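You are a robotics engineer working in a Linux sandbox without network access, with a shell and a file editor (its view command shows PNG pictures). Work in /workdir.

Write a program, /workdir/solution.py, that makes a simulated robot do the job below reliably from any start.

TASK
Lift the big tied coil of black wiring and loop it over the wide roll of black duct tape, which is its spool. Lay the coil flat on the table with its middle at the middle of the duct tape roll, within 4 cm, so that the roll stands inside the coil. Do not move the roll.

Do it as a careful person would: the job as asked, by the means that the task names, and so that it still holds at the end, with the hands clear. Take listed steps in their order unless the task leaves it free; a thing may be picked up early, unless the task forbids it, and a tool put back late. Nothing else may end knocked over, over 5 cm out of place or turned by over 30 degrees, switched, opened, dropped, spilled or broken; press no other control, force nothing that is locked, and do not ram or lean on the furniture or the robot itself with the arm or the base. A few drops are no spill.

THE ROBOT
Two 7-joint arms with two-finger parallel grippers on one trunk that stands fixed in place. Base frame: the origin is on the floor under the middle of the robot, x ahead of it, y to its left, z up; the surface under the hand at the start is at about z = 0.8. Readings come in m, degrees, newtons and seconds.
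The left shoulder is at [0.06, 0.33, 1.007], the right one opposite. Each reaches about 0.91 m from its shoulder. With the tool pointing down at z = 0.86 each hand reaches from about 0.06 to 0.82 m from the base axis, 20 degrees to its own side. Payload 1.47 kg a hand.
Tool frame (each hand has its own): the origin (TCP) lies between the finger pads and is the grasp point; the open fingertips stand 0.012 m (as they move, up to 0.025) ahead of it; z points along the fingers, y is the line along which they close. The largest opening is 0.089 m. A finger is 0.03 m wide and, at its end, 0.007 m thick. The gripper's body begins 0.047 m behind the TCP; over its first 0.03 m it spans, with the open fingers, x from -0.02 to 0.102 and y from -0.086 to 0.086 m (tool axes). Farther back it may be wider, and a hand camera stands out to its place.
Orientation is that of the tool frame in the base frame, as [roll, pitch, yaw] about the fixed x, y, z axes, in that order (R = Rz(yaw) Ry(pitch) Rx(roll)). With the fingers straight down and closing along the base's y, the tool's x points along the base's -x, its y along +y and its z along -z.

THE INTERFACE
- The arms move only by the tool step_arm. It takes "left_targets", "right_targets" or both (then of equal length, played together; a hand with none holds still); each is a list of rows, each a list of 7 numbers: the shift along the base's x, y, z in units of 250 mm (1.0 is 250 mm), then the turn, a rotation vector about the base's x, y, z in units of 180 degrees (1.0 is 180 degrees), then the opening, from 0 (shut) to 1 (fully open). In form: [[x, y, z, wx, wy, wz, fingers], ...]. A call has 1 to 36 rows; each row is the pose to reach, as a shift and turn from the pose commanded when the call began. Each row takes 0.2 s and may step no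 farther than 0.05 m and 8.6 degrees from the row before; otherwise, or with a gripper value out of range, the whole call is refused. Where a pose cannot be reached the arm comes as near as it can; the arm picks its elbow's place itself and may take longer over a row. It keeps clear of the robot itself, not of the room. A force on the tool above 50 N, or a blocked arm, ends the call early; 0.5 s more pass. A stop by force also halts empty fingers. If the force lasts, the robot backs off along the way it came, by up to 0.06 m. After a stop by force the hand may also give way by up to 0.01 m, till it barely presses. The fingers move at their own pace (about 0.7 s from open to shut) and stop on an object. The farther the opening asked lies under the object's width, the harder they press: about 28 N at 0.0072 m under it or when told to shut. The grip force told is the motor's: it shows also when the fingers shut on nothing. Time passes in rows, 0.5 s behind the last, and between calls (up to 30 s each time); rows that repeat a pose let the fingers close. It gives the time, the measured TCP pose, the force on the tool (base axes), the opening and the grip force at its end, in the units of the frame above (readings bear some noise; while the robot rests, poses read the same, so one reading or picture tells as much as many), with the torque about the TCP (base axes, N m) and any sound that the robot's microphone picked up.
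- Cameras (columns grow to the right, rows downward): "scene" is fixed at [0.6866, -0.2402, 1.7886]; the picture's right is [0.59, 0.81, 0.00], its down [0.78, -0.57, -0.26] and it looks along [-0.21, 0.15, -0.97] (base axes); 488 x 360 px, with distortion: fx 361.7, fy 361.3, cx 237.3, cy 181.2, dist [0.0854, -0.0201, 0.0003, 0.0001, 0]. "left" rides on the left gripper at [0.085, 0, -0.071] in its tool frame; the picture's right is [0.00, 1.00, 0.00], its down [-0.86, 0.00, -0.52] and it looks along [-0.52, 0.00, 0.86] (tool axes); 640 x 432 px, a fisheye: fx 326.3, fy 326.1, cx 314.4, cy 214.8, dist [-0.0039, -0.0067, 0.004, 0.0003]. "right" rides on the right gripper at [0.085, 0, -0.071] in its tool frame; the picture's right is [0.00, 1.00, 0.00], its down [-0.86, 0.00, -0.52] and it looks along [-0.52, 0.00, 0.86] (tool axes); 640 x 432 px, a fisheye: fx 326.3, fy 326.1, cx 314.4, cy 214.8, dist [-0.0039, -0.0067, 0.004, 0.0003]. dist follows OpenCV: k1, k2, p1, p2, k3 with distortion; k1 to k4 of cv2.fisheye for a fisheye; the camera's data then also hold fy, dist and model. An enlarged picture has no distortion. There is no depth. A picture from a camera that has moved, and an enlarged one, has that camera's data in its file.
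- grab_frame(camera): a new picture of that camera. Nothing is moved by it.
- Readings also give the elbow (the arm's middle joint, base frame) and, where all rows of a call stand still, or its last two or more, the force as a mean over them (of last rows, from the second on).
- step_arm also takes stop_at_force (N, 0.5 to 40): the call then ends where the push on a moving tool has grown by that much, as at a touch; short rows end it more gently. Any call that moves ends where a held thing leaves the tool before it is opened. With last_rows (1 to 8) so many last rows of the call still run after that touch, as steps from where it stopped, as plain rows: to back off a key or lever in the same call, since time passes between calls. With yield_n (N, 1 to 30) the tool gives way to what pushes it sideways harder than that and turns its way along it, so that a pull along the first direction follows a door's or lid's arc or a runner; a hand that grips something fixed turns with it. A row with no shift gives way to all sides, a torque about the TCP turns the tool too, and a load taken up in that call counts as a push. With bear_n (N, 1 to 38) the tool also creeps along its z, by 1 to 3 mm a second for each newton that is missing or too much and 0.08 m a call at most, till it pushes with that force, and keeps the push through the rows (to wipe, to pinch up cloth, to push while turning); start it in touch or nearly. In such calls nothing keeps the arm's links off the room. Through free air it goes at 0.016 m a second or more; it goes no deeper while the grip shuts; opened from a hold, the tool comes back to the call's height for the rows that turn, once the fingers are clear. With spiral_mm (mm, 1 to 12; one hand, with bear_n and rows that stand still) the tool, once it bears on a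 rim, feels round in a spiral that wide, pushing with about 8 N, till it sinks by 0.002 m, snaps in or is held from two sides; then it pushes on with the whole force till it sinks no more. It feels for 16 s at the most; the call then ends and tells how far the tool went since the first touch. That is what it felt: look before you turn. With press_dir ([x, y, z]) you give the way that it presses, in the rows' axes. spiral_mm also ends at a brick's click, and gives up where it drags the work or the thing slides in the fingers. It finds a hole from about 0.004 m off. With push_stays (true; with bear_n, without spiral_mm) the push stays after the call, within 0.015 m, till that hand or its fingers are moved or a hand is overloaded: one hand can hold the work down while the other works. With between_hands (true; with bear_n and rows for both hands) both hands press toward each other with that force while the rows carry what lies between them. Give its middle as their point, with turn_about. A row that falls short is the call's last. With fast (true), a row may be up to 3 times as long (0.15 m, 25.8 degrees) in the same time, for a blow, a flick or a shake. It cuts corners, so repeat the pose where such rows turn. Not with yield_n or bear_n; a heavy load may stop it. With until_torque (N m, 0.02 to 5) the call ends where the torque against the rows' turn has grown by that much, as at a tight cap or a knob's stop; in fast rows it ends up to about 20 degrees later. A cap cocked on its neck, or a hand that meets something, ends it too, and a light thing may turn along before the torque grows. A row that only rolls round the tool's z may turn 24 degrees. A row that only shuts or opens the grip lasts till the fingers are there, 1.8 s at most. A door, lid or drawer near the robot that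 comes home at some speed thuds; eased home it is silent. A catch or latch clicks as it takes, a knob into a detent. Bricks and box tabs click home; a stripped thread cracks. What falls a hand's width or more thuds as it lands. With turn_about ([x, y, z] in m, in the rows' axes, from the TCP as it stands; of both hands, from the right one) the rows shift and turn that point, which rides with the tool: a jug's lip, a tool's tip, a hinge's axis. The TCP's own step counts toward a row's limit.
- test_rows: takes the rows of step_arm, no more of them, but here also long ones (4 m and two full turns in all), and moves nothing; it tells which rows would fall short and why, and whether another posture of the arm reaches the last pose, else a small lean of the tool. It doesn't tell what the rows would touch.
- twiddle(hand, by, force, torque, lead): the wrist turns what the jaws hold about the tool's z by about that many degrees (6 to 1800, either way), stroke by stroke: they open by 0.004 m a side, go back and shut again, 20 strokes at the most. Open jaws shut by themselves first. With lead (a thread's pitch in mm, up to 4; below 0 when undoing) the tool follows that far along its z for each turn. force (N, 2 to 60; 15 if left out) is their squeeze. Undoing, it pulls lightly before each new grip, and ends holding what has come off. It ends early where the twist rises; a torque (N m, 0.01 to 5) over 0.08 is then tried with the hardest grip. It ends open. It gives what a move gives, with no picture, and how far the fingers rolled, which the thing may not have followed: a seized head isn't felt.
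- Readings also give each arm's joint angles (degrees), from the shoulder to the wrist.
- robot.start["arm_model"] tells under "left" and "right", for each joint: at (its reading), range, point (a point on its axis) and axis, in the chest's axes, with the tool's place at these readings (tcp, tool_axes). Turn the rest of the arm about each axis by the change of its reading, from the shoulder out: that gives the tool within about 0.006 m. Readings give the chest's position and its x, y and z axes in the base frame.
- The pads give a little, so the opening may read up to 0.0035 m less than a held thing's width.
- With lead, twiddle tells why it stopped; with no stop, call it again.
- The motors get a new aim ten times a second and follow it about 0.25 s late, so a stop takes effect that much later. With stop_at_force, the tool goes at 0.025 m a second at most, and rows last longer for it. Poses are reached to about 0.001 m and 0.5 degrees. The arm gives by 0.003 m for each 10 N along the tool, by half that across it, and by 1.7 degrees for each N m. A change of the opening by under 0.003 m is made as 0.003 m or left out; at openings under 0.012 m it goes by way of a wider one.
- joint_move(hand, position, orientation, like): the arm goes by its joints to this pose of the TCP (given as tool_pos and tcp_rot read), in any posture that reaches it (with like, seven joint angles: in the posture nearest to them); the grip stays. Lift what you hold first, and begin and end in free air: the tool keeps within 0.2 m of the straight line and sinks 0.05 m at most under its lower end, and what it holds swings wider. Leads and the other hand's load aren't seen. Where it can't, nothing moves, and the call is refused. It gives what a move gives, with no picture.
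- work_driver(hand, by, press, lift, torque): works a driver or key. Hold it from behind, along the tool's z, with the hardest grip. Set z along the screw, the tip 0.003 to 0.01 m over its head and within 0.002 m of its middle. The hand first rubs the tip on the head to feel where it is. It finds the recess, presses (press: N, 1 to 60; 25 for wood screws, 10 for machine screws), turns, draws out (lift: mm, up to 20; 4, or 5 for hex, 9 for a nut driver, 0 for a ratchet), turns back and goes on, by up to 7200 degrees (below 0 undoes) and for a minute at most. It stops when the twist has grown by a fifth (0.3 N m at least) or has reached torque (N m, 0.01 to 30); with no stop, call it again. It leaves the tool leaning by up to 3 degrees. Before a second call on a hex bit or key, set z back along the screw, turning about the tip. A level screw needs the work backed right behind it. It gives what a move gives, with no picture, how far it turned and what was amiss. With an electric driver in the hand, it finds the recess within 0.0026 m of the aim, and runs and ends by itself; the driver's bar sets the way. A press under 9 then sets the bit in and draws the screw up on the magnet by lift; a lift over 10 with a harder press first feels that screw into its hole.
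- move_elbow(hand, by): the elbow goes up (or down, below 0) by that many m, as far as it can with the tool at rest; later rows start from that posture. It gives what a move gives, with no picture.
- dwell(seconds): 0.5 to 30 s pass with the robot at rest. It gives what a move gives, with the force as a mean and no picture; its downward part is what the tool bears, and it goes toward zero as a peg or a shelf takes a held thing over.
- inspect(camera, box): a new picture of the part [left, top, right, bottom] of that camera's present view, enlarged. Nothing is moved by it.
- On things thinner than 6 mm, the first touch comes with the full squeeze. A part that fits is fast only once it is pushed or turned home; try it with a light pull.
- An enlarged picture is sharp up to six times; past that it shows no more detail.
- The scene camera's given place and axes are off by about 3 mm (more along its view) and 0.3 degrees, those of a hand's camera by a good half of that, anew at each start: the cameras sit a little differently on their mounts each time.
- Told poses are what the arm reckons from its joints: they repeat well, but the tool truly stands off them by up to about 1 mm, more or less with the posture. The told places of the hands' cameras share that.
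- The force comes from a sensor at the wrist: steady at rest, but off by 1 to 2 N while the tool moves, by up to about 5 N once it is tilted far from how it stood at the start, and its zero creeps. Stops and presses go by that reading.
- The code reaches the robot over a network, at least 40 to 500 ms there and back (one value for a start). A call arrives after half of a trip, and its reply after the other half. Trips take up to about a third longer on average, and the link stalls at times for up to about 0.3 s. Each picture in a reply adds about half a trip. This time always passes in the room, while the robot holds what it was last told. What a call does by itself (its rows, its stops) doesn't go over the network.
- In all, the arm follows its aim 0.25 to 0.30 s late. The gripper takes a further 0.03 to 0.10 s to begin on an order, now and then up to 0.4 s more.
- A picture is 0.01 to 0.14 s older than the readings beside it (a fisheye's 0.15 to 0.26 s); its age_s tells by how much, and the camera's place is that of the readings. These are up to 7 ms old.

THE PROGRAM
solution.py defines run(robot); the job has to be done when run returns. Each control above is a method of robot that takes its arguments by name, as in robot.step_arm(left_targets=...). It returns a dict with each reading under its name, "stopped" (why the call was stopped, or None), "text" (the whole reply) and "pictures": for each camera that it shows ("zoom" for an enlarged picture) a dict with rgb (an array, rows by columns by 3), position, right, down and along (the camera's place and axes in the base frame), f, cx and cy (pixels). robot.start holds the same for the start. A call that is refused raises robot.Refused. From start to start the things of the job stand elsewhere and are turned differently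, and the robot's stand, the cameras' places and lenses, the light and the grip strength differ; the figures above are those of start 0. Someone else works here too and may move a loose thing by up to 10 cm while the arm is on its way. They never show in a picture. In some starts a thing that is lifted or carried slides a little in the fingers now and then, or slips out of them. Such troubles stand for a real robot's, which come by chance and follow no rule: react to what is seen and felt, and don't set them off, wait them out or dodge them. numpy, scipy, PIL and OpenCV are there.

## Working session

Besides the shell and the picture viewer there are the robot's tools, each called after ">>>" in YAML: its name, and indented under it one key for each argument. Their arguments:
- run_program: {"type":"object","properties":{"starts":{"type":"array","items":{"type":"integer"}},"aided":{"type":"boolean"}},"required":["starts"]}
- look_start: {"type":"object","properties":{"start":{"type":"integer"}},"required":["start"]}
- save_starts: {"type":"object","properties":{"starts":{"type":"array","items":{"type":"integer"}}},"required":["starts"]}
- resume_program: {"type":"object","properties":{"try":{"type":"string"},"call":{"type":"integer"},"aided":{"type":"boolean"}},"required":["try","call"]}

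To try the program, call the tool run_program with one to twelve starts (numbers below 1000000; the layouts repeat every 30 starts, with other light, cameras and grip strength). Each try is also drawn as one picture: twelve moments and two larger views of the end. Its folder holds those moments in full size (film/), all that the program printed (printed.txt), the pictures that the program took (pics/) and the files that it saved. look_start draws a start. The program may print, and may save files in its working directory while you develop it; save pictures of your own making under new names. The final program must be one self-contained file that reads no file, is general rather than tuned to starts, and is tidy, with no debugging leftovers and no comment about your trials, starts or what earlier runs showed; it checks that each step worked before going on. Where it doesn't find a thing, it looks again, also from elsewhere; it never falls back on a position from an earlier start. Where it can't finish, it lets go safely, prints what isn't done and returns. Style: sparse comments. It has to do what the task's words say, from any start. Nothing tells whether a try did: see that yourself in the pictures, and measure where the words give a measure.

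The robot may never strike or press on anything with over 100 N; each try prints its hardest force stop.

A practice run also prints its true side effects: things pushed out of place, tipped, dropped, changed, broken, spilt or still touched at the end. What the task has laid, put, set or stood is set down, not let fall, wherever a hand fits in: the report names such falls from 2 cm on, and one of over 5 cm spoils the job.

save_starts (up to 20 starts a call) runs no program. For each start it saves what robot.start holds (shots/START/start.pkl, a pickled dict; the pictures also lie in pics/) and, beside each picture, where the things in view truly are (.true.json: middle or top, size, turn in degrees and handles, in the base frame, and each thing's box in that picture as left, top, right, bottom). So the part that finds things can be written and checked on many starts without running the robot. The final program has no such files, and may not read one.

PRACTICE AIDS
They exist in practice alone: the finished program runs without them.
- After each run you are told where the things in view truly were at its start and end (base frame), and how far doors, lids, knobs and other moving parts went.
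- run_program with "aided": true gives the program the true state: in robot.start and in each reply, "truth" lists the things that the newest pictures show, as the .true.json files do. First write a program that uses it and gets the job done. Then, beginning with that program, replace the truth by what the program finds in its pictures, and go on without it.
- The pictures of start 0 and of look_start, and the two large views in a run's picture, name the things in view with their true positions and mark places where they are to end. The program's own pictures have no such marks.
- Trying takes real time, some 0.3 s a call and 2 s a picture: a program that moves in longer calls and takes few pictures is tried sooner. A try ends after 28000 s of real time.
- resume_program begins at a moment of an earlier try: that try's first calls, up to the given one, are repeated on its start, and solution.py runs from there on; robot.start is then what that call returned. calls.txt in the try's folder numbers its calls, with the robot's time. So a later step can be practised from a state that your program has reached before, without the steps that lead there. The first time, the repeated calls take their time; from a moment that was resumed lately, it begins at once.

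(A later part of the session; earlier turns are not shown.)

```bash
cd /workdir && cat main.py
```

```text
"""Loop the tied wiring coil over the duct tape roll, carrying it level in both hands."""
from typing import NamedTuple

import cv2
import numpy as np
from scipy.interpolate import CubicSpline
from scipy.ndimage import gaussian_filter1d, uniform_filter1d
from scipy.spatial.transform import Rotation

HANDS = ("left", "right")
SIDE = {"left": 1, "right": -1}
UP = np.array([0.0, 0.0, 1.0])
LEVEL = np.array([1.0, 1.0, 0.0])
TABLE = 0.8

ROLL_RADIUS, ROLL_HEIGHT, CORE_RADIUS = 0.0575, 0.048, 0.0411

# The coil's shape in its own frame: the origin is under the ring's middle, bearings are in degrees.
RING_RADIUS = CubicSpline(
    np.arange(0, 361, 15),
    np.array([131, 128, 128, 131, 137, 143, 147.5, 150, 149.4, 145, 138.7, 132, 126.2, 121.8,
              120.6, 124, 129.4, 136.1, 142.5, 142.6, 140.2, 139.2, 138, 135, 131]) / 1000,
    bc_type="periodic")
RING_WIDTH = ([105, 135, 200, 237, 275, 320], [0.023, 0.026, 0.026, 0.023, 0.034, 0.023])
TAILS = np.array([[112, -55], [70, -38], [70, -60], [56, -60], [67, 20], [58, 66], [40, 78],
                  [-3, 78], [-37, 95], [-37, 119], [10, 118], [-8, 170], [10, 186], [66, 152],
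                  [120, 78], [142, 0]]) / 1000
BARE_BEARINGS = np.r_[112:232:4, 244:324:4].astype(float)
GRIP_BEARINGS = (125.0, 313.0)           # tight beside two ties, with the weight between them
MIDDLE = np.array([0.024, 0.014, 0.0])   # of the whole outline, plugs and tie ends included
SEAT = np.array([-0.005, 0.009, 0.0])    # as near to the middle as the plugs let the roll stand
ENTRY = np.array([-0.022, -0.002, 0.0])  # where the opening is widest

CELL = 0.004
AREA = np.stack(np.meshgrid(np.arange(0.0, 1.2, CELL), np.arange(-0.7, 0.7, CELL), [0.0],
                            indexing="ij"), -1)[:, :, 0]

FULL_OPENING, OPENING = 0.089, 0.048
FINGERTIP, FINGER_HALF_WIDTH = 0.0245, 0.015
WRIST_BEHIND, WRIST_ASIDE, ARM_LENGTH = 0.247, 0.076, 0.638
HOVER = 0.07
CARRY = TABLE + ROLL_HEIGHT + 0.02
ATTEMPTS = 8


class Setback(Exception):
    """A step failed; the coil is set down and taken up anew."""


class GiveUp(Exception):
    """The job cannot be finished."""


class Pose(NamedTuple):
    pos: np.ndarray
    rot: Rotation

    def at(self, points):
        return self.rot.apply(points) + self.pos

    def shifted(self, by):
        return Pose(self.pos + by, self.rot)

    def carried(self, old, new):
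        """This pose after riding along with a frame that goes from old to new."""
        turn = new.rot * old.rot.inv()
        return Pose(new.pos + turn.apply(self.pos - old.pos), turn * self.rot)

    @property
    def heading(self):
        return bearing(self.rot.apply([1.0, 0.0, 0.0]))

    @property
    def tilt(self):
        return np.degrees(np.arccos(np.clip(self.rot.apply(UP)[2], -1, 1)))


def norm(v):
    return np.linalg.norm(v, axis=-1)


def unit(v):
    return v / norm(v)[..., None]


def bearing(v):
    return np.degrees(np.arctan2(v[1], v[0]))


def wrap(degrees):
    return (degrees + 180) % 360 - 180


def about(axis, degrees):
    return Rotation.from_euler(axis, degrees, degrees=True)


def outward(bearings):
    a = np.radians(bearings)
    return np.stack([np.cos(a), np.sin(a), np.zeros_like(a)], -1)


def ring_point(bearings):
    return outward(bearings) * RING_RADIUS(bearings)[..., None]


def ring_tangent(bearings):
    return unit(ring_point(bearings + 4) - ring_point(bearings - 4))


# ---------------------------------------------------------------- seeing

class View:
    """A picture that is read at points of the base frame, with the table's colour as white."""

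    def __init__(self, picture):
        self.picture = picture
        self.place = np.asarray(picture["position"], float)
        self.axes = np.array([picture[k] for k in ("right", "down", "along")], float)
        self.fisheye = picture.get("model") == "fisheye"
        self.mount_error = (0.002, 0.002, 0.0035) if self.fisheye else (0.005, 0.005, 0.005)
        self.rgb = np.asarray(picture["rgb"], np.float32)
        pixels = self.rgb[::4, ::4].reshape(-1, 3)
        ranked = pixels[np.argsort(pixels.min(1))]
        self.rgb = self.rgb / (ranked[len(ranked) // 2:len(ranked) * 3 // 4].mean(0) + 1)

    def project(self, points):
        pic = self.picture
        x, y, z = np.moveaxis((points - self.place) @ self.axes.T, -1, 0)
        k = np.zeros(5) if pic.get("dist") is None else pic["dist"]
        aside = np.hypot(x, y) + 1e-9
        angle = np.arctan2(aside, z)
        if self.fisheye:
            radius = angle * np.polyval([k[3], k[2], k[1], k[0], 1], angle ** 2)
        else:
            radius = np.tan(np.minimum(angle, 1.0))
            radius = radius * np.polyval([k[4], k[1], k[0], 1], radius ** 2)
        u = pic["cx"] + pic["f"] * radius * x / aside
        v = pic["cy"] + pic.get("fy", pic["f"]) * radius * y / aside
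        height, width = self.rgb.shape[:2]
        return u, v, (angle < 1.0) & (u >= 0) & (u <= width - 1) & (v >= 0) & (v <= height - 1)

    def colours(self, points):
        u, v, shown = self.project(points)
        return cv2.remap(self.rgb, u.astype("f4"), v.astype("f4"), cv2.INTER_LINEAR), shown

    def box_around(self, centre, radius):
        u, v, shown = self.project(centre + radius * outward(np.arange(0.0, 360, 20)))
        if shown.sum() < 5:
            return None
        height, width = self.rgb.shape[:2]
        u, v = np.clip(u, 0, width), np.clip(v, 0, height)
        return [int(u.min()), int(v.min()), int(u.max()), int(v.max())]


def darkness_map(views, height):
    total = np.zeros(AREA.shape[:2], np.float32)
    for view in views:
        rgb, shown = view.colours(AREA + height * UP)
        total += shown * np.clip((0.7 - rgb.max(-1)) / 0.35, 0, 1)
    return total


def best_matches(dark, shapes, count):
    """Places, and the index of the shape, where a dark shape with a light margin fits best."""
    scores = []
    for shape in shapes:
        margin = cv2.dilate(shape, cv2.getStructuringElement(cv2.MORPH_ELLIPSE, (11, 11))) - shape
        kernel = shape / shape.sum() - margin / margin.sum()
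        scores.append(cv2.filter2D(dark, -1, kernel, borderType=cv2.BORDER_CONSTANT))
    score, which = np.max(scores, 0), np.argmax(scores, 0)
    for _ in range(count):
        cell = np.unravel_index(score.argmax(), score.shape)
        yield AREA[cell], which[cell]
        score[norm(AREA - AREA[cell]) < 0.02] = -np.inf


def coil_shape(heading):
    def cells(points):
        return [np.round(about("z", heading).apply(points)[:, 1::-1] / CELL + 55).astype("i4")]

    shape = np.zeros((111, 111), np.uint8)
    cv2.polylines(shape, cells(ring_point(np.arange(0.0, 360, 10))), True, 1, 5)
    cv2.fillPoly(shape, cells(np.pad(TAILS, ((0, 0), (0, 1)))), 1)
    return shape.astype("f4")


def roll_shape():
    radius = np.hypot(*np.mgrid[-22:23, -22:23]) * CELL
    return ((radius > CORE_RADIUS) & (radius < ROLL_RADIUS)).astype("f4")


def bundle_marks(view, coil, search):
    """Points on the bare bundle, the way across it in this view, and how far off it is seen."""
    step = 0.0005
    points = coil.at(ring_point(BARE_BEARINGS))
    along = coil.rot.apply(ring_tangent(BARE_BEARINGS))
    up = coil.rot.apply(UP)
    across = unit(np.cross(along, points - view.place))

    # The bundle is a mound of strands: its outline is made by the outer and the top ones.
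    strand = 0.0035
    foot = np.interp(BARE_BEARINGS, *RING_WIDTH) / 2 - strand
    out, high = np.sum(across * np.cross(along, up), 1), across @ up
    corners = np.array([s * half * out + z * high
                        for s in (-1, 1) for half, z in ((foot, 0.0035), (0.004, 0.014))])
    width = np.ptp(corners, axis=0) + 2 * strand
    points = points + across * ((corners.max(0) + corners.min(0)) / 2)[:, None]

    offsets = np.arange(-search - 0.028, search + 0.028, step)
    rgb, shown = view.colours(points[:, None] + across[:, None] * offsets[:, None])
    greys = np.where(shown, rgb.mean(-1), 0)
    centres = np.flatnonzero(np.abs(offsets) < search)
    misses = np.full(len(points), np.nan)
    for i, grey in enumerate(greys):
        half = int(width[i] / 2 / step)
        flank = half + 12
        inside, beside = uniform_filter1d(grey, 2 * half - 10), uniform_filter1d(grey, 7)
        light = np.minimum(beside[centres - flank], beside[centres + flank])
        c = centres[np.argmax(light - inside[centres])]
        span = slice(c - flank, c + flank + 1)
        sides = beside[[c - flank, c + flank]]
        if sides.min() < max(0.4, 1.7 * inside[c]) or not shown[i, span].all():
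            continue
        dark = offsets[span][grey[span] < 0.6 * inside[c] + 0.4 * np.linspace(*sides, 2 * flank + 1)]
        if len(dark) and abs(dark[-1] - dark[0] - width[i]) < 0.006:
            misses[i] = (dark[0] + dark[-1]) / 2
    return points, across, misses


def core_marks(view, roll, search):
    """The same for the edge between the roll's tan core and its black tape."""
    radial = outward(np.arange(0.0, 360, 10))
    points = roll + ROLL_HEIGHT * UP + CORE_RADIUS * radial
    across = unit(np.cross(np.cross(UP, radial), view.place - points))
    offsets = np.arange(-search - 0.006, search + 0.006, 0.00025)
    rgb, shown = view.colours(points[:, None] + radial[:, None] * offsets[:, None])
    tan = uniform_filter1d(rgb[..., 0] - rgb[..., 2], 8, axis=1)
    slope = gaussian_filter1d(2 * rgb[..., 0] - rgb[..., 2], 3, axis=1, order=1)
    i, edge = np.arange(len(points)), slope[:, 24:-24].argmin(1) + 24
    inner, outer = (i, edge - 6), (i, edge + 20)
    good = (shown[inner] & shown[outer] & (tan[inner] > np.maximum(tan[outer], 0) + 0.06)
            & (rgb[outer].max(-1) < 0.6) & (rgb[inner][:, 1] > 0.55 * rgb[inner][:, 0]))
    return points, across, np.where(good, offsets[edge] * np.sum(across * radial, 1), np.nan)


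def fit(views, coil, roll, searches=(0.024, 0.016, 0.01, 0.006)):
    """Refine the coil's pose and the roll's place together with each camera's mounting error.

    Either may be None. Also gives the share of each one's marks that the views confirm.
    """
    spread = np.concatenate([[0.03] * 3, [0.2] * 3, [0.03] * 2] + [v.mount_error for v in views])
    for search in searches:
        rows, misses, marks = [], [], []
        for n, view in enumerate(views):
            for thing, finder in ((coil, bundle_marks), (roll, core_marks)):
                if thing is None:
                    continue
                points, across, miss = finder(view, thing, search + 2 * view.mount_error[0])
                row = np.zeros((len(points), len(spread)))
                if thing is coil:
                    row[:, :3], row[:, 3:6] = across, np.cross(points - coil.pos, across)
                else:
                    row[:, 6:8] = across[:, :2]
                row[:, 8 + 3 * n:11 + 3 * n] = -across @ view.axes.T
                found = np.flatnonzero(np.isfinite(miss))
                rows.append(row[found])
                misses.append(miss[found])
                marks.append(found if thing is coil else -1 - found)
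        rows, misses, marks = map(np.concatenate, (rows, misses, marks))
        left_over = np.zeros(len(misses))
        for scale in np.geomspace(search / 2, search / 6, 8):
            weighted = rows.T / (1 + (left_over / scale) ** 2) ** 2 / (search / 4) ** 2
            change = np.linalg.solve(weighted @ rows + np.diag(spread ** -2.0), weighted @ misses)
            left_over = misses - rows @ change
        if coil is not None:
            coil = Pose(coil.pos + change[:3], Rotation.from_rotvec(change[3:6]) * coil.rot)
        if roll is not None:
            roll = roll + [*change[6:8], 0]
    confirmed = np.unique(marks[np.abs(left_over) < 0.0015])
    return coil, roll, np.sum(confirmed >= 0) / len(BARE_BEARINGS), np.sum(confirmed < 0) / 36


def find_coil(views, guess):
    def tried(start):
        coil, _, share, _ = fit(views, start, None)
        possible = coil.tilt < 30 and -0.015 < coil.pos[2] - TABLE < 0.15
        return share * possible, coil

    tries = [] if guess is None else [tried(guess)]
    if not tries or tries[0][0] < 0.7:
        headings = np.arange(0, 360, 6)
        shapes = [coil_shape(heading) for heading in headings]
        for height in (TABLE, TABLE + 0.03):
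            for place, k in best_matches(darkness_map(views, height + 0.008), shapes, 2):
                tries.append(tried(Pose(place + height * UP, about("z", headings[k]))))
    share, coil = max(tries, key=lambda t: t[0])
    return coil if share >= 0.55 else None


def find_roll(views, guess):
    def tried(start):
        _, roll, _, share = fit(views, None, start, (0.012, 0.008, 0.004))
        return share, roll

    tries = [] if guess is None else [tried(guess)]
    if not tries or tries[0][0] < 0.7:
        dark = darkness_map(views, TABLE + ROLL_HEIGHT)
        tries += [tried(place + TABLE * UP) for place, _ in best_matches(dark, [roll_shape()], 12)]
    share, roll = max(tries, key=lambda t: t[0])
    return roll if share >= 0.55 else None


def lies_flat(coil):
    return coil.tilt < 4 and coil.pos[2] < TABLE + 0.012


# ---------------------------------------------------------------- moving

def hand_rotation(heading, lean):
    """Fingers down, the camera's side toward heading, the wrist leaning away from that side."""
    return about("z", heading) * about("x", 180) * about("y", lean)


class Arms:
    def __init__(self, robot):
        self.robot = robot
        self.now = robot.start
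        self.aim = {hand: self.measured(hand) for hand in HANDS}
        self.opening = dict.fromkeys(HANDS, FULL_OPENING)
        self.shoulder = {hand: np.add(self.now["chest position"], self.now["arm_model"][hand]["point"][0])
                         for hand in HANDS}

    def measured(self, hand):
        return Pose(np.array(self.now[hand + "_tool_pos"]), about("xyz", self.now[hand + "_tcp_rot"]))

    def push(self, hand):
        return self.now[hand + "_wrist_force"][2]

    def holds(self, hand):
        return self.opening[hand] == 0 and self.now[hand + "_gripper_width"] > 0.005

    def reaches(self, hand, pose):
        x, y, z = pose.rot.inv().apply(self.shoulder[hand] - pose.pos)
        return np.hypot(z + WRIST_BEHIND, np.hypot(x, y) - WRIST_ASIDE) < ARM_LENGTH

    def play(self, paths, **options):
        """Take the hands along equally long lists of poses; gives why they stopped, or None."""
        for first in range(0, len(next(iter(paths.values()))), 22):
            targets = {}
            for hand, path in paths.items():
                start, part = self.aim[hand], path[first:first + 22]
                targets[hand + "_targets"] = [
                    np.r_[(pose.pos - start.pos) / 0.25, (pose.rot * start.rot.inv()).as_rotvec() / np.pi,
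                          self.opening[hand] / FULL_OPENING].tolist() for pose in part]
            self.now = self.robot.step_arm(**targets, **options)
            for hand, path in paths.items():
                fell_short = self.now["stopped"] or hand + " hand out of reach" in self.now["text"]
                self.aim[hand] = self.measured(hand) if fell_short else path[first:first + 22][-1]
            if self.now["stopped"]:
                return self.now["stopped"]
        return None

    def wrist_turn(self, hand, goal):
        """The turn about the vertical to goal, the way round that the last joint's range allows."""
        start, shoulder = self.aim[hand], self.shoulder[hand]
        joint = SIDE[hand] * self.now[hand + "_joint angles"][6]
        arm_now, arm_then = bearing(start.pos - shoulder), bearing(goal.pos - shoulder)
        rough = arm_then + wrap(goal.heading - arm_then) - arm_now - joint
        return rough + wrap(goal.heading - start.heading - rough)

    def go(self, goals, step=0.04, **options):
        legs, count = {}, 1
        for hand, goal in goals.items():
            start, turn = self.aim[hand], self.wrist_turn(hand, goal)
            tip = (about("z", -turn) * goal.rot * start.rot.inv()).as_rotvec()
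            legs[hand] = start, goal.pos - start.pos, turn, tip
            count = max(count, norm(goal.pos - start.pos) / step, np.hypot(turn, np.degrees(norm(tip))) / 7.5)
        shares = np.linspace(0, 1, int(np.ceil(count)) + 1)[1:]
        return self.play({
            hand: [Pose(start.pos + s * shift, about("z", s * turn) * Rotation.from_rotvec(s * tip) * start.rot)
                   for s in shares]
            for hand, (start, shift, turn, tip) in legs.items()}, **options)

    def shift(self, hands, by, **options):
        return self.go({hand: self.aim[hand].shifted(by) for hand in hands}, **options)

    def set_fingers(self, hands, opening):
        self.opening.update(dict.fromkeys(hands, opening))
        return self.play({hand: [self.aim[hand]] for hand in hands})

    def rest(self):
        self.now = self.robot.dwell(seconds=0.5)


# ---------------------------------------------------------------- the job

class Job:
    def __init__(self, robot):
        self.robot = robot
        self.arms = Arms(robot)
        self.scene = View(robot.start["pictures"]["scene"])
        self.coil = self.roll = None

    def locate(self, views):
        """Update coil and roll from these views; tells whether both were found."""
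        coil, roll = find_coil(views, self.coil), find_roll(views, self.roll)
        if coil is None or roll is None:
            return False
        self.coil, self.roll, _, _ = fit(views, coil, roll, (0.006, 0.005))
        return True

    def look(self):
        def view(camera):
            return View(self.robot.grab_frame(camera=camera)["pictures"][camera])

        views = [view("scene")] + [view(hand) for hand in HANDS]
        return self.locate(views)

    def search(self):
        """Look from here, then from other places, until both things are found."""
        if self.look():
            return
        for x, y, heading in ((0.5, 0.28, 50), (0.36, 0.45, 80), (0.62, 0.2, 20), (0.42, 0.2, 20)):
            self.arms.go({hand: Pose(np.array([x, SIDE[hand] * y, TABLE + 0.28]),
                                     hand_rotation(-SIDE[hand] * heading, 20)) for hand in HANDS})
            self.arms.rest()
            if self.look():
                return
        raise GiveUp("the coil and the roll were not both found")

    def grip_pose(self, hand, coil, where):
        """Fingertips astride the bundle at its underside, leaning no more than the reach needs."""
        point, along = coil.at(ring_point(where)), coil.rot.apply(ring_tangent(where))
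        if along @ ((point - self.arms.shoulder[hand]) * LEVEL) < 0:
            along = -along
        slope = np.degrees(np.arcsin(along[2]))
        for lean in np.arange(max(slope, -5), 51, 2.0):
            rot = hand_rotation(bearing(along), lean)
            low_corner = [-FINGER_HALF_WIDTH * min(1, (lean - slope) / 25), 0, FINGERTIP]
            pose = Pose(point - rot.apply(low_corner), rot)
            if self.arms.reaches(hand, pose) and self.arms.reaches(hand, pose.shifted(HOVER * UP)):
                return pose
        return None

    def plan_grips(self):
        coil = self.coil
        if lies_flat(coil):
            coil = Pose(coil.pos * LEVEL + TABLE * UP, about("z", coil.heading))
        places = sorted(GRIP_BEARINGS, key=lambda where: -coil.at(ring_point(where))[1])
        grips = {hand: self.grip_pose(hand, coil, where) for hand, where in zip(HANDS, places)}
        if any(grip is None for grip in grips.values()):
            raise GiveUp("the coil is out of reach")
        return grips

    def approach(self):
        """Bring the open hands over the coil, following it if it has been moved meanwhile."""
        arms = self.arms
        grips = self.plan_grips()
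        for _ in range(5):
            if any(abs(arms.wrist_turn(hand, grips[hand])) > 45 for hand in HANDS):
                arms.go({hand: Pose(np.array([0.52, self.coil.pos[1] + SIDE[hand] * 0.27, TABLE + 0.22]),
                                    grips[hand].rot) for hand in HANDS})
            arms.opening = dict.fromkeys(HANDS, OPENING)
            arms.go({hand: grips[hand].shifted(HOVER * UP) for hand in HANDS})
            self.search()
            grips = self.plan_grips()
            if all(norm(grips[hand].pos + HOVER * UP - arms.aim[hand].pos) < 0.015 for hand in HANDS):
                return grips
        raise Setback("the hands did not get over the coil")

    def grasp(self):
        arms = self.arms
        grips = self.approach()
        arms.go({hand: grips[hand].shifted(0.045 * UP) for hand in HANDS})
        if arms.go({hand: grips[hand].shifted(0.005 * UP) for hand in HANDS}, stop_at_force=5):
            raise Setback("a finger came down on something")
        # The widest strands lie lowest, so the fingertips go right down to the table.
        for hand in HANDS:
            if arms.shift([hand], -0.012 * UP, step=0.002, stop_at_force=3):
                arms.shift([hand], 0.0015 * UP)
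        arms.set_fingers(HANDS, 0)
        self.check_hold()

    def check_hold(self):
        for hand in HANDS:
            if not 0.018 < self.arms.now[hand + "_gripper_width"] < 0.036:
                raise Setback(f"the {hand} hand has no hold on the coil")

    def look_at_held(self):
        if not (self.look() or self.look()):
            raise Setback("the coil or the roll is out of sight")

    def move_coil(self, place, **options):
        """Take the held coil, levelled, to this place; gives why the hands stopped, or None."""
        arms, goal = self.arms, Pose(place, about("z", self.coil.heading))
        if self.coil.tilt < 2.5:
            goal = Pose(place, self.coil.rot)
        before = arms.aim["left"]
        stopped = arms.go({hand: arms.aim[hand].carried(self.coil, goal) for hand in HANDS}, **options)
        self.coil = self.coil.carried(before, arms.aim["left"])
        self.check_hold()
        return stopped

    def over_roll(self, point, height):
        return (self.roll - self.coil.rot.apply(point)) * LEVEL + height * UP

    def lift(self):
        for _ in range(3):
            if self.move_coil(self.coil.pos * LEVEL + CARRY * UP, step=0.012):
                raise Setback("the lift was stopped")
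            self.look_at_held()
            lowest = self.coil.at(ring_point(np.arange(0.0, 360, 15)))[:, 2].min()
            if lowest > TABLE + ROLL_HEIGHT + 0.007:
                return
        raise Setback("the coil hangs too low to pass over the roll")

    def line_up(self, point, within, step):
        for _ in range(4):
            if self.move_coil(self.over_roll(point, self.coil.pos[2]), step=step):
                raise Setback("the coil met something")
            self.look_at_held()
            if norm((self.coil.at(point) - self.roll)[:2]) < within:
                return
        raise Setback("the coil could not be lined up with the roll")

    def lay(self):
        self.line_up(ENTRY, 0.008, 0.03)
        if self.move_coil(self.over_roll(ENTRY, TABLE + 0.016), stop_at_force=5):
            raise Setback("the coil caught on something on its way down")
        self.look_at_held()
        self.line_up(SEAT, 0.003, 0.005)
        self.move_coil(self.over_roll(SEAT, TABLE + 0.008), step=0.004, stop_at_force=5)

    def let_go(self):
        """Lower what is held until it is borne from below, then open and lift the hands clear."""
        arms = self.arms
        holding = [hand for hand in HANDS if arms.holds(hand)]
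        empty = [hand for hand in HANDS if hand not in holding]
        if empty:
            arms.set_fingers(empty, OPENING)
        for _ in range(8):
            loaded = [hand for hand in holding if arms.holds(hand) and arms.push(hand) < -0.5]
            if not loaded:
                break
            gap = min(arms.aim[hand].at(FINGERTIP * UP)[2] for hand in loaded) - TABLE
            arms.shift(loaded, -(max(gap, 0) + 0.003) * UP, step=0.003, stop_at_force=5)
        if holding:
            arms.set_fingers(holding, OPENING)
        arms.go({hand: Pose(aim.pos * LEVEL + max(aim.pos[2], TABLE + 0.16) * UP, aim.rot)
                 for hand, aim in arms.aim.items()}, step=0.025)

    def is_seated(self):
        return (lies_flat(self.coil) and norm((self.coil.at(MIDDLE) - self.roll)[:2]) < 0.036
                and norm((self.coil.pos - self.roll)[:2]) < 0.03)

    def do(self):
        if not self.locate([View(picture) for picture in self.robot.start["pictures"].values()]):
            self.search()
        for _ in range(ATTEMPTS):
            laid = False
            try:
                self.grasp()
                self.lift()
                self.lay()
                laid = True
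            except Setback as why:
                print(f"Starting over: {why}.")
            self.let_go()
            self.search()
            if laid and self.is_seated():
                return
        raise GiveUp("it did not get there in several attempts")


def run(robot):
    job = Job(robot)
    try:
        job.do()
        print("Done: the coil lies flat on the table around the roll.")
    except (GiveUp, robot.Refused) as why:
        print(f"Not done: the coil is not laid around the roll, as {why}.")
        job.let_go()
```

```bash
cd /workdir && cat dbg.py offline.py geo.py; ls; ls runs
```

```text
# ---- debug wrapper
np.set_printoptions(suppress=True, precision=1)
_run, _locate = run, Job.locate
_T = {}
class _Spy:
    def __init__(s, r):
        s.r = r; s.start = r.start; s.Refused = r.Refused; s.n = 0
        for t in r.start.get('truth', []): _T[t['name']] = t
    def __getattr__(s, name):
        def f(**kw):
            o = getattr(s.r, name)(**kw); s.n += 1
            for t in o.get('truth', []): _T[t['name']] = t
            if name == 'step_arm':
                _log(f"#{s.n} t{o['clock']} " + ' | '.join(f"{np.array(o[h+'_tool_pos'])*1e3} F{o[h+'_wrist_force']} Mz{o[h+'_moment'][2]} w{o[h+'_gripper_width']*1e3:.1f}" for h in HANDS), (o['stopped'] or '')[:75], 'SHORT' if 'out of reach' in o['text'] else '', [l for l in o['text'].split('\n') if 'sound' in l or 'heard' in l] or '')
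            return o
        return f
def _log(*a):
    print(*a, file=open('log.txt', 'a'))
def _loc(self, views):
    ok = _locate(self, views)
    if ok:
        c, r = self.coil, self.roll
        _, _, a, b = fit(views, c, r, (0.005,))
        m = c.at(MIDDLE + [0, 0, 0.018])
        s = f"  SEE coil {m*1e3} hd {c.heading:.1f} tilt {c.tilt:.1f} roll {r[:2]*1e3} share {a:.2f} {b:.2f}"
        if 'wiring loom' in _T:
            t, q = _T['wiring loom'], _T['duct tape']
            s += f" ERR coil {(m-t['centre'])*1e3} rel {((m-t['centre'])-(r-q['centre']))[:2]*1e3} true yaw {t['yaw']+90} tilt {t['tilt']}"
        _log(s)
    else: _log('  SEE failed', find_coil(views, self.coil) is not None, find_roll(views, self.roll) is not None, [_T.get(k, {}).get('centre') for k in ('wiring loom', 'duct tape')])
    return ok
Job.locate = _loc
def run(robot):
    _run(_Spy(robot))
import sys,time
from main import *
from geo import load
for s in range(40):
    st,th=load(s);t0=time.time()
    V=[View(p) for p in st['pictures'].values()]
    c,r=find_coil(V,None),find_roll(V,None)
    if c is None or r is None: print(s,'FAIL',c,r);continue
    c,r,a,b=fit(V,c,r,(0.006,0.005))
    class R: start=st
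    j=Job(R);j.coil=c
    try: g=[(round(p.heading),round(180-p.tilt)) for p in j.plan_grips().values()]
    except GiveUp: g=None
    print(s,np.round((c.at(MIDDLE)-th['wiring loom']['centre']+[0,0,.018])*1e3,1),'yaw %.1f tilt %.1f'%(wrap(c.heading-th['wiring loom']['yaw']-90),c.tilt),np.round((r-th['duct tape']['centre'])[:2]*1e3,1),'%.2f %.2f  %.1fs'%(a,b,time.time()-t0),g, np.round([1e3*np.nanmean(core_marks(v,r,0.008)[2]) for v in V],1))
import numpy as np, cv2, pickle, json
def project(pic,P):
    d=np.asarray(P,float)-pic['position']
    x,y,z=d@np.array(pic['right']),d@np.array(pic['down']),d@np.array(pic['along'])
    k=pic.get('dist'); k=[0]*5 if k is None else list(k)
    if pic.get('model')=='fisheye':
        r=np.hypot(x,y)+1e-12; t=np.arctan2(r,z)
        td=t*(1+k[0]*t**2+k[1]*t**4+k[2]*t**6+k[3]*t**8)
        a,b=td*x/r,td*y/r; ok=t<1.1
    else:
        ok=z>0.01; z=np.maximum(z,0.01)
        x,y=x/z,y/z; r2=x*x+y*y
        s=1+k[0]*r2+k[1]*r2**2+k[4]*r2**3
        a=x*s+2*k[2]*x*y+k[3]*(r2+2*x*x); b=y*s+k[2]*(r2+2*y*y)+2*k[3]*x*y
        ok=ok&(r2<1.5)
    u=pic['f']*a+pic['cx']; v=pic.get('fy',pic['f'])*b+pic['cy']
    h,w=pic['rgb'].shape[:2]
    return u,v,ok&(u>=0)&(u<=w-1)&(v>=0)&(v<=h-1)
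def ortho(pic,c,half,z,res):
    g=np.arange(-half,half+1e-9,res)
    X,Y=np.meshgrid(c[0]-g,c[1]-g,indexing='ij')
    u,v,ok=project(pic,np.stack([X,Y,np.full_like(X,z)],-1))
    im=cv2.remap(np.ascontiguousarray(pic['rgb']),u.astype('f4'),v.astype('f4'),cv2.INTER_CUBIC)
    im[~ok]=(255,0,255)
    return im
def load(s):
    st=pickle.load(open(f'shots/{s}/start.pkl','rb'));th={}
    for c in ['scene','left','right']:
        for t in json.load(open(f'shots/{s}/pics/000_{c}.true.json'))['things']: th[t['name']]=t
    return st,th
def loadpic(p):
    d=json.load(open(p.replace('.png','.json'))); d['rgb']=cv2.imread(p)[:,:,::-1].copy(); return d
base_probe.py
base_probe2.py
calib.py
calib2.py
dbg.py
geo.py
main.py
mont.py
offline.py
pics
runs
shots
solution.py
start0
tab.py
003_start0
004_start0
005_start5
006_start35
006_start4
007_start16
007_start4
007_start5
008_start0
008_start7
009_start0
009_start20
009_start3
```

```bash
cd /workdir && tail -n 60 solution.py; ls runs/009_start0 runs/009_start0/pics runs/009_start0/film; cat runs/009_start0/log.txt | cut -c1-230; cat runs/009_start3/log.txt | cut -c1-230
```

```text
    try:
        job.do()
        print("Done: the coil lies flat on the table around the roll.")
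    except (GiveUp, robot.Refused) as why:
        print(f"Not done: the coil is not laid around the roll, as {why}.")
        job.let_go()


# ---- debug wrapper
np.set_printoptions(suppress=True, precision=1)
_run, _locate = run, Job.locate
_T = {}
class _Spy:
    def __init__(s, r):
        s.r = r; s.start = r.start; s.Refused = r.Refused; s.n = 0
        for t in r.start.get('truth', []): _T[t['name']] = t
    def __getattr__(s, name):
        def f(**kw):
            o = getattr(s.r, name)(**kw); s.n += 1
            for t in o.get('truth', []): _T[t['name']] = t
            if name == 'step_arm':
                _log(f"#{s.n} t{o['clock']} " + ' | '.join(f"{np.array(o[h+'_tool_pos'])*1e3} F{o[h+'_wrist_force']} Mz{o[h+'_moment'][2]} w{o[h+'_gripper_width']*1e3:.1f}" for h in HANDS), (o['stopped'] or '')[:75], 'SHORT' if 'out of reach' in o['text'] else '', [l for l in o['text'].split('\n') if 'sound' in l or 'heard' in l] or '')
            return o
        return f
def _log(*a):
    print(*a, file=open('log.txt', 'a'))
def _loc(self, views):
    ok = _locate(self, views)
    if ok:
        c, r = self.coil, self.roll
        _, _, a, b = fit(views, c, r, (0.005,))
        m = c.at(MIDDLE + [0, 0, 0.018])
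        s = f"  SEE coil {m*1e3} hd {c.heading:.1f} tilt {c.tilt:.1f} roll {r[:2]*1e3} share {a:.2f} {b:.2f}"
        if 'wiring loom' in _T:
            t, q = _T['wiring loom'], _T['duct tape']
            s += f" ERR coil {(m-t['centre'])*1e3} rel {((m-t['centre'])-(r-q['centre']))[:2]*1e3} true yaw {t['yaw']+90} tilt {t['tilt']}"
        _log(s)
    else: _log('  SEE failed', find_coil(views, self.coil) is not None, find_roll(views, self.roll) is not None, [_T.get(k, {}).get('centre') for k in ('wiring loom', 'duct tape')])
    return ok
Job.locate = _loc
def run(robot):
    _run(_Spy(robot))
def run(robot):
    job=Job(robot);arms=job.arms
    job.locate([View(p) for p in robot.start["pictures"].values()])
    job.search=lambda:None
    job.grasp()
    def rep(tag):
        n=arms.now
        t=[t for t in n['truth'] if t['name']=='wiring loom'][0]
        m=(arms.measured('left').pos+arms.measured('right').pos)/2
        _log(tag,n['clock'],(np.array(t['centre'])-m)*1e3,t['tilt'],round((t['foot_top_z'][1]-t['foot_top_z'][0])*1e3),[(n[h+'_wrist_force'],n[h+'_gripper_width']) for h in HANDS],(n['stopped'] or '')[:60])
        return all(arms.holds(h) for h in HANDS)
    rep('grip')
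    arms.shift(HANDS,0.03*UP,step=0.01);rep('up')
    arms.shift(HANDS,0.04*UP,step=0.01);rep('up')
    for st in (0.008,0.015,0.03,0.045):
        for sg in (-1,1):
            arms.shift(HANDS,np.array([sg*0.24,0,0]),step=st)
            if not rep(f'{st}'): return
runs/009_start0:
calls.txt
film
film.png
log.txt
pics
printed.txt
solution.py

runs/009_start0/film:
00_0s.png
01_6s.png
02_12s.png
03_12s.png
04_17s.png
05_24s.png
06_32s.png
07_40s.png
08_46s.png
09_46s.png
10_53s.png
11_56s.png

runs/009_start0/pics:
000_left.json
000_left.png
000_right.json
000_right.png
000_scene.json
000_scene.png
  SEE coil [700.4   6.8 818.2] hd 0.6 tilt 0.3 roll [ 425.8 -102.4] share 1.00 1.00
grip 23.6 [17.9  1.9 -8.9] 0 39 [([2.6, -1.0, 0.4], 0.0268), ([-4.8, 0.0, 2.6], 0.0252)] 
up 25.2 [18.6  1.4 -8.7] 0 40 [([3.8, -1.5, -3.9], 0.0268), ([-3.9, 1.3, -3.9], 0.0252)] 
up 26.9 [18.4  2.5 -9.1] 0 41 [([3.8, -2.0, -3.8], 0.0268), ([-4.5, 1.5, -3.7], 0.0252)] 
0.008 34.5 [18.4  1.8 -8.7] 1 43 [([3.5, -1.1, -4.5], 0.0268), ([-3.4, 0.9, -2.9], 0.0247)] 
0.008 42.2 [ 18.7   3.2 -11.7] 1 48 [([4.4, -1.0, -4.9], 0.0268), ([-4.6, 0.8, -2.9], 0.0231)] 
0.015 46.2 [ 19.5   3.4 -12.2] 2 51 [([3.1, -0.1, -3.8], 0.0268), ([-3.1, -0.1, -3.9], 0.0231)] 
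0.015 50.3 [ 19.6   3.5 -14.1] 4 68 [([4.2, -0.9, -4.1], 0.0268), ([-3.9, 0.6, -3.6], 0.0229)] 
0.03 52.6 [ 18.5   2.3 -15.5] 4 72 [([2.3, -2.3, -3.7], 0.0268), ([-2.9, 2.2, -4.0], 0.0229)] 
0.03 55.9 [ 14.4   3.5 -47.3] 13 141 [([-0.7, 1.1, -3.1], 0.026), ([-0.4, -0.5, -0.2], 0.0)] stopped in row 8 (right hand): the held thing left the tool;
  SEE coil [750.    3.8 819.1] hd 0.2 tilt 0.5 roll [ 469.5 -105.5] share 1.00 1.00
grip 21.6 [19.8  3.8 -9.2] 0 39 [([1.1, -0.7, 1.2], 0.0269), ([-3.1, 0.2, 1.2], 0.024)] 
up 23.0 [19.6  2.9 -9.2] 1 42 [([4.0, -1.2, -3.9], 0.0269), ([-4.0, 0.9, -3.1], 0.024)] 
up 25.1 [ 27.4   5.2 -42.1] 13 144 [([0.3, 0.2, 0.1], 0.0), ([-0.3, -0.6, -3.0], 0.0224)] stopped in row 5 (left hand): the held thing left the tool; 
0.008 28.5 [ 50.9   0.6 -77.6] 0 39 [([0.0, 0.1, 0.2], 0.0), ([-0.3, -0.5, 0.5], 0.0)] stopped in row 14 (right hand): the held thing left the tool
```

View /workdir/start0/pics/000_scene.png

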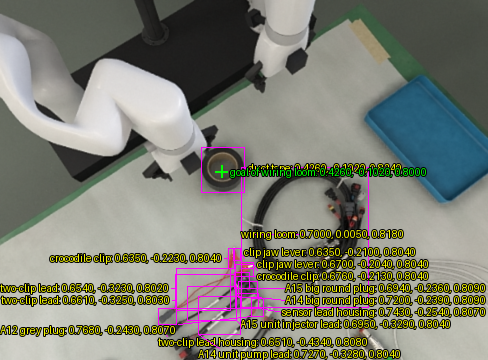

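```bash
cd /workdir && ls -la pics | head -60; ls runs/008_start7/pics
```

```text
total 13264
drwxr-xr-x 2 agent agent    4096 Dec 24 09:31 .
drwxr-xr-x 6 agent agent    4096 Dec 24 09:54 ..
-rw-r--r-- 1 agent agent 1996112 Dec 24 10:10 a.png
-rw-r--r-- 1 agent agent 3041502 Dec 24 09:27 m0.png
-rw-r--r-- 1 agent agent 3010276 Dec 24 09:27 m12.png
-rw-r--r-- 1 agent agent 3029735 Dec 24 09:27 m24.png
-rw-r--r-- 1 agent agent 1052344 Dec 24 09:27 m36.png
-rw-r--r-- 1 agent agent 1434577 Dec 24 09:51 o.png
000_left.json
000_left.png
000_right.json
000_right.png
000_scene.json
000_scene.png
006_scene.json
006_scene.png
007_left.json
007_left.png
008_right.json
008_right.png
019_scene.json
019_scene.png
020_left.json
020_left.png
021_right.json
021_right.png
023_scene.json
023_scene.png
024_left.json
024_left.png
025_right.json
025_right.png
027_scene.json
027_scene.png
028_left.json
028_left.png
029_right.json
029_right.png
031_scene.json
031_scene.png
032_left.json
032_left.png
033_right.json
033_right.png
035_scene.json
035_scene.png
036_left.json
036_left.png
037_right.json
037_right.png
051_scene.json
051_scene.png
052_left.json
052_left.png
053_right.json
053_right.png
```

```bash
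cd /workdir && cat mont.py; python3 mont.py pics/a.png 2 runs/008_start7/pics/007_left.png runs/008_start7/pics/008_right.png runs/008_start7/pics/020_left.png runs/008_start7/pics/021_right.png runs/008_start7/pics/036_left.png runs/008_start7/pics/037_right.png; ls runs/007_start16/pics runs/007_start4/pics runs/004_start0/pics
```

```text
import sys
from PIL import Image
out,n,*fs=sys.argv[1:];n=int(n)
ims=[Image.open(f) for f in fs];w=max(i.width for i in ims);h=max(i.height for i in ims)
m=Image.new('RGB',(w*n,h*((len(ims)+n-1)//n)))
for k,i in enumerate(ims): m.paste(i,(w*(k%n),h*(k//n)))
m.save(out)
runs/004_start0/pics:
000_left.json
000_left.png
000_right.json
000_right.png
000_scene.json
000_scene.png
001_zoom.json
001_zoom.png
003_scene.json
003_scene.png
004_left.json
004_left.png
005_right.json
005_right.png
012_scene.json
012_scene.png
013_left.json
013_left.png
014_right.json
014_right.png
017_scene.json
017_scene.png
018_left.json
018_left.png
019_right.json
019_right.png
023_scene.json
023_scene.png
024_left.json
024_left.png
025_right.json
025_right.png
027_scene.json
027_scene.png
028_left.json
028_left.png
029_right.json
029_right.png
031_scene.json
031_scene.png
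032_left.json
032_left.png
033_right.json
033_right.png
036_scene.json
036_scene.png
037_left.json
037_left.png
038_right.json
038_right.png

runs/007_start16/pics:
000_left.json
000_left.png
000_right.json
000_right.png
000_scene.json
000_scene.png
001_zoom.json
001_zoom.png
006_left.json
006_left.png
007_right.json
007_right.png
010_left.json
010_left.png
011_right.json
011_right.png
015_left.json
015_left.png
016_right.json
016_right.png
019_left.json
019_left.png
020_right.json
020_right.png
024_left.json
024_left.png
025_right.json
025_right.png
029_left.json
029_left.png
030_right.json
030_right.png
033_left.json
033_left.png
034_right.json
034_right.png

runs/007_start4/pics:
000_left.json
000_left.png
000_right.json
000_right.png
000_scene.json
000_scene.png
001_zoom.json
001_zoom.png
006_left.json
006_left.png
007_right.json
007_right.png
010_left.json
010_left.png
011_right.json
011_right.png
015_left.json
015_left.png
016_right.json
016_right.png
019_left.json
019_left.png
020_right.json
020_right.png
024_left.json
024_left.png
025_right.json
025_right.png
029_left.json
029_left.png
030_right.json
030_right.png
033_left.json
033_left.png
034_right.json
034_right.png
```

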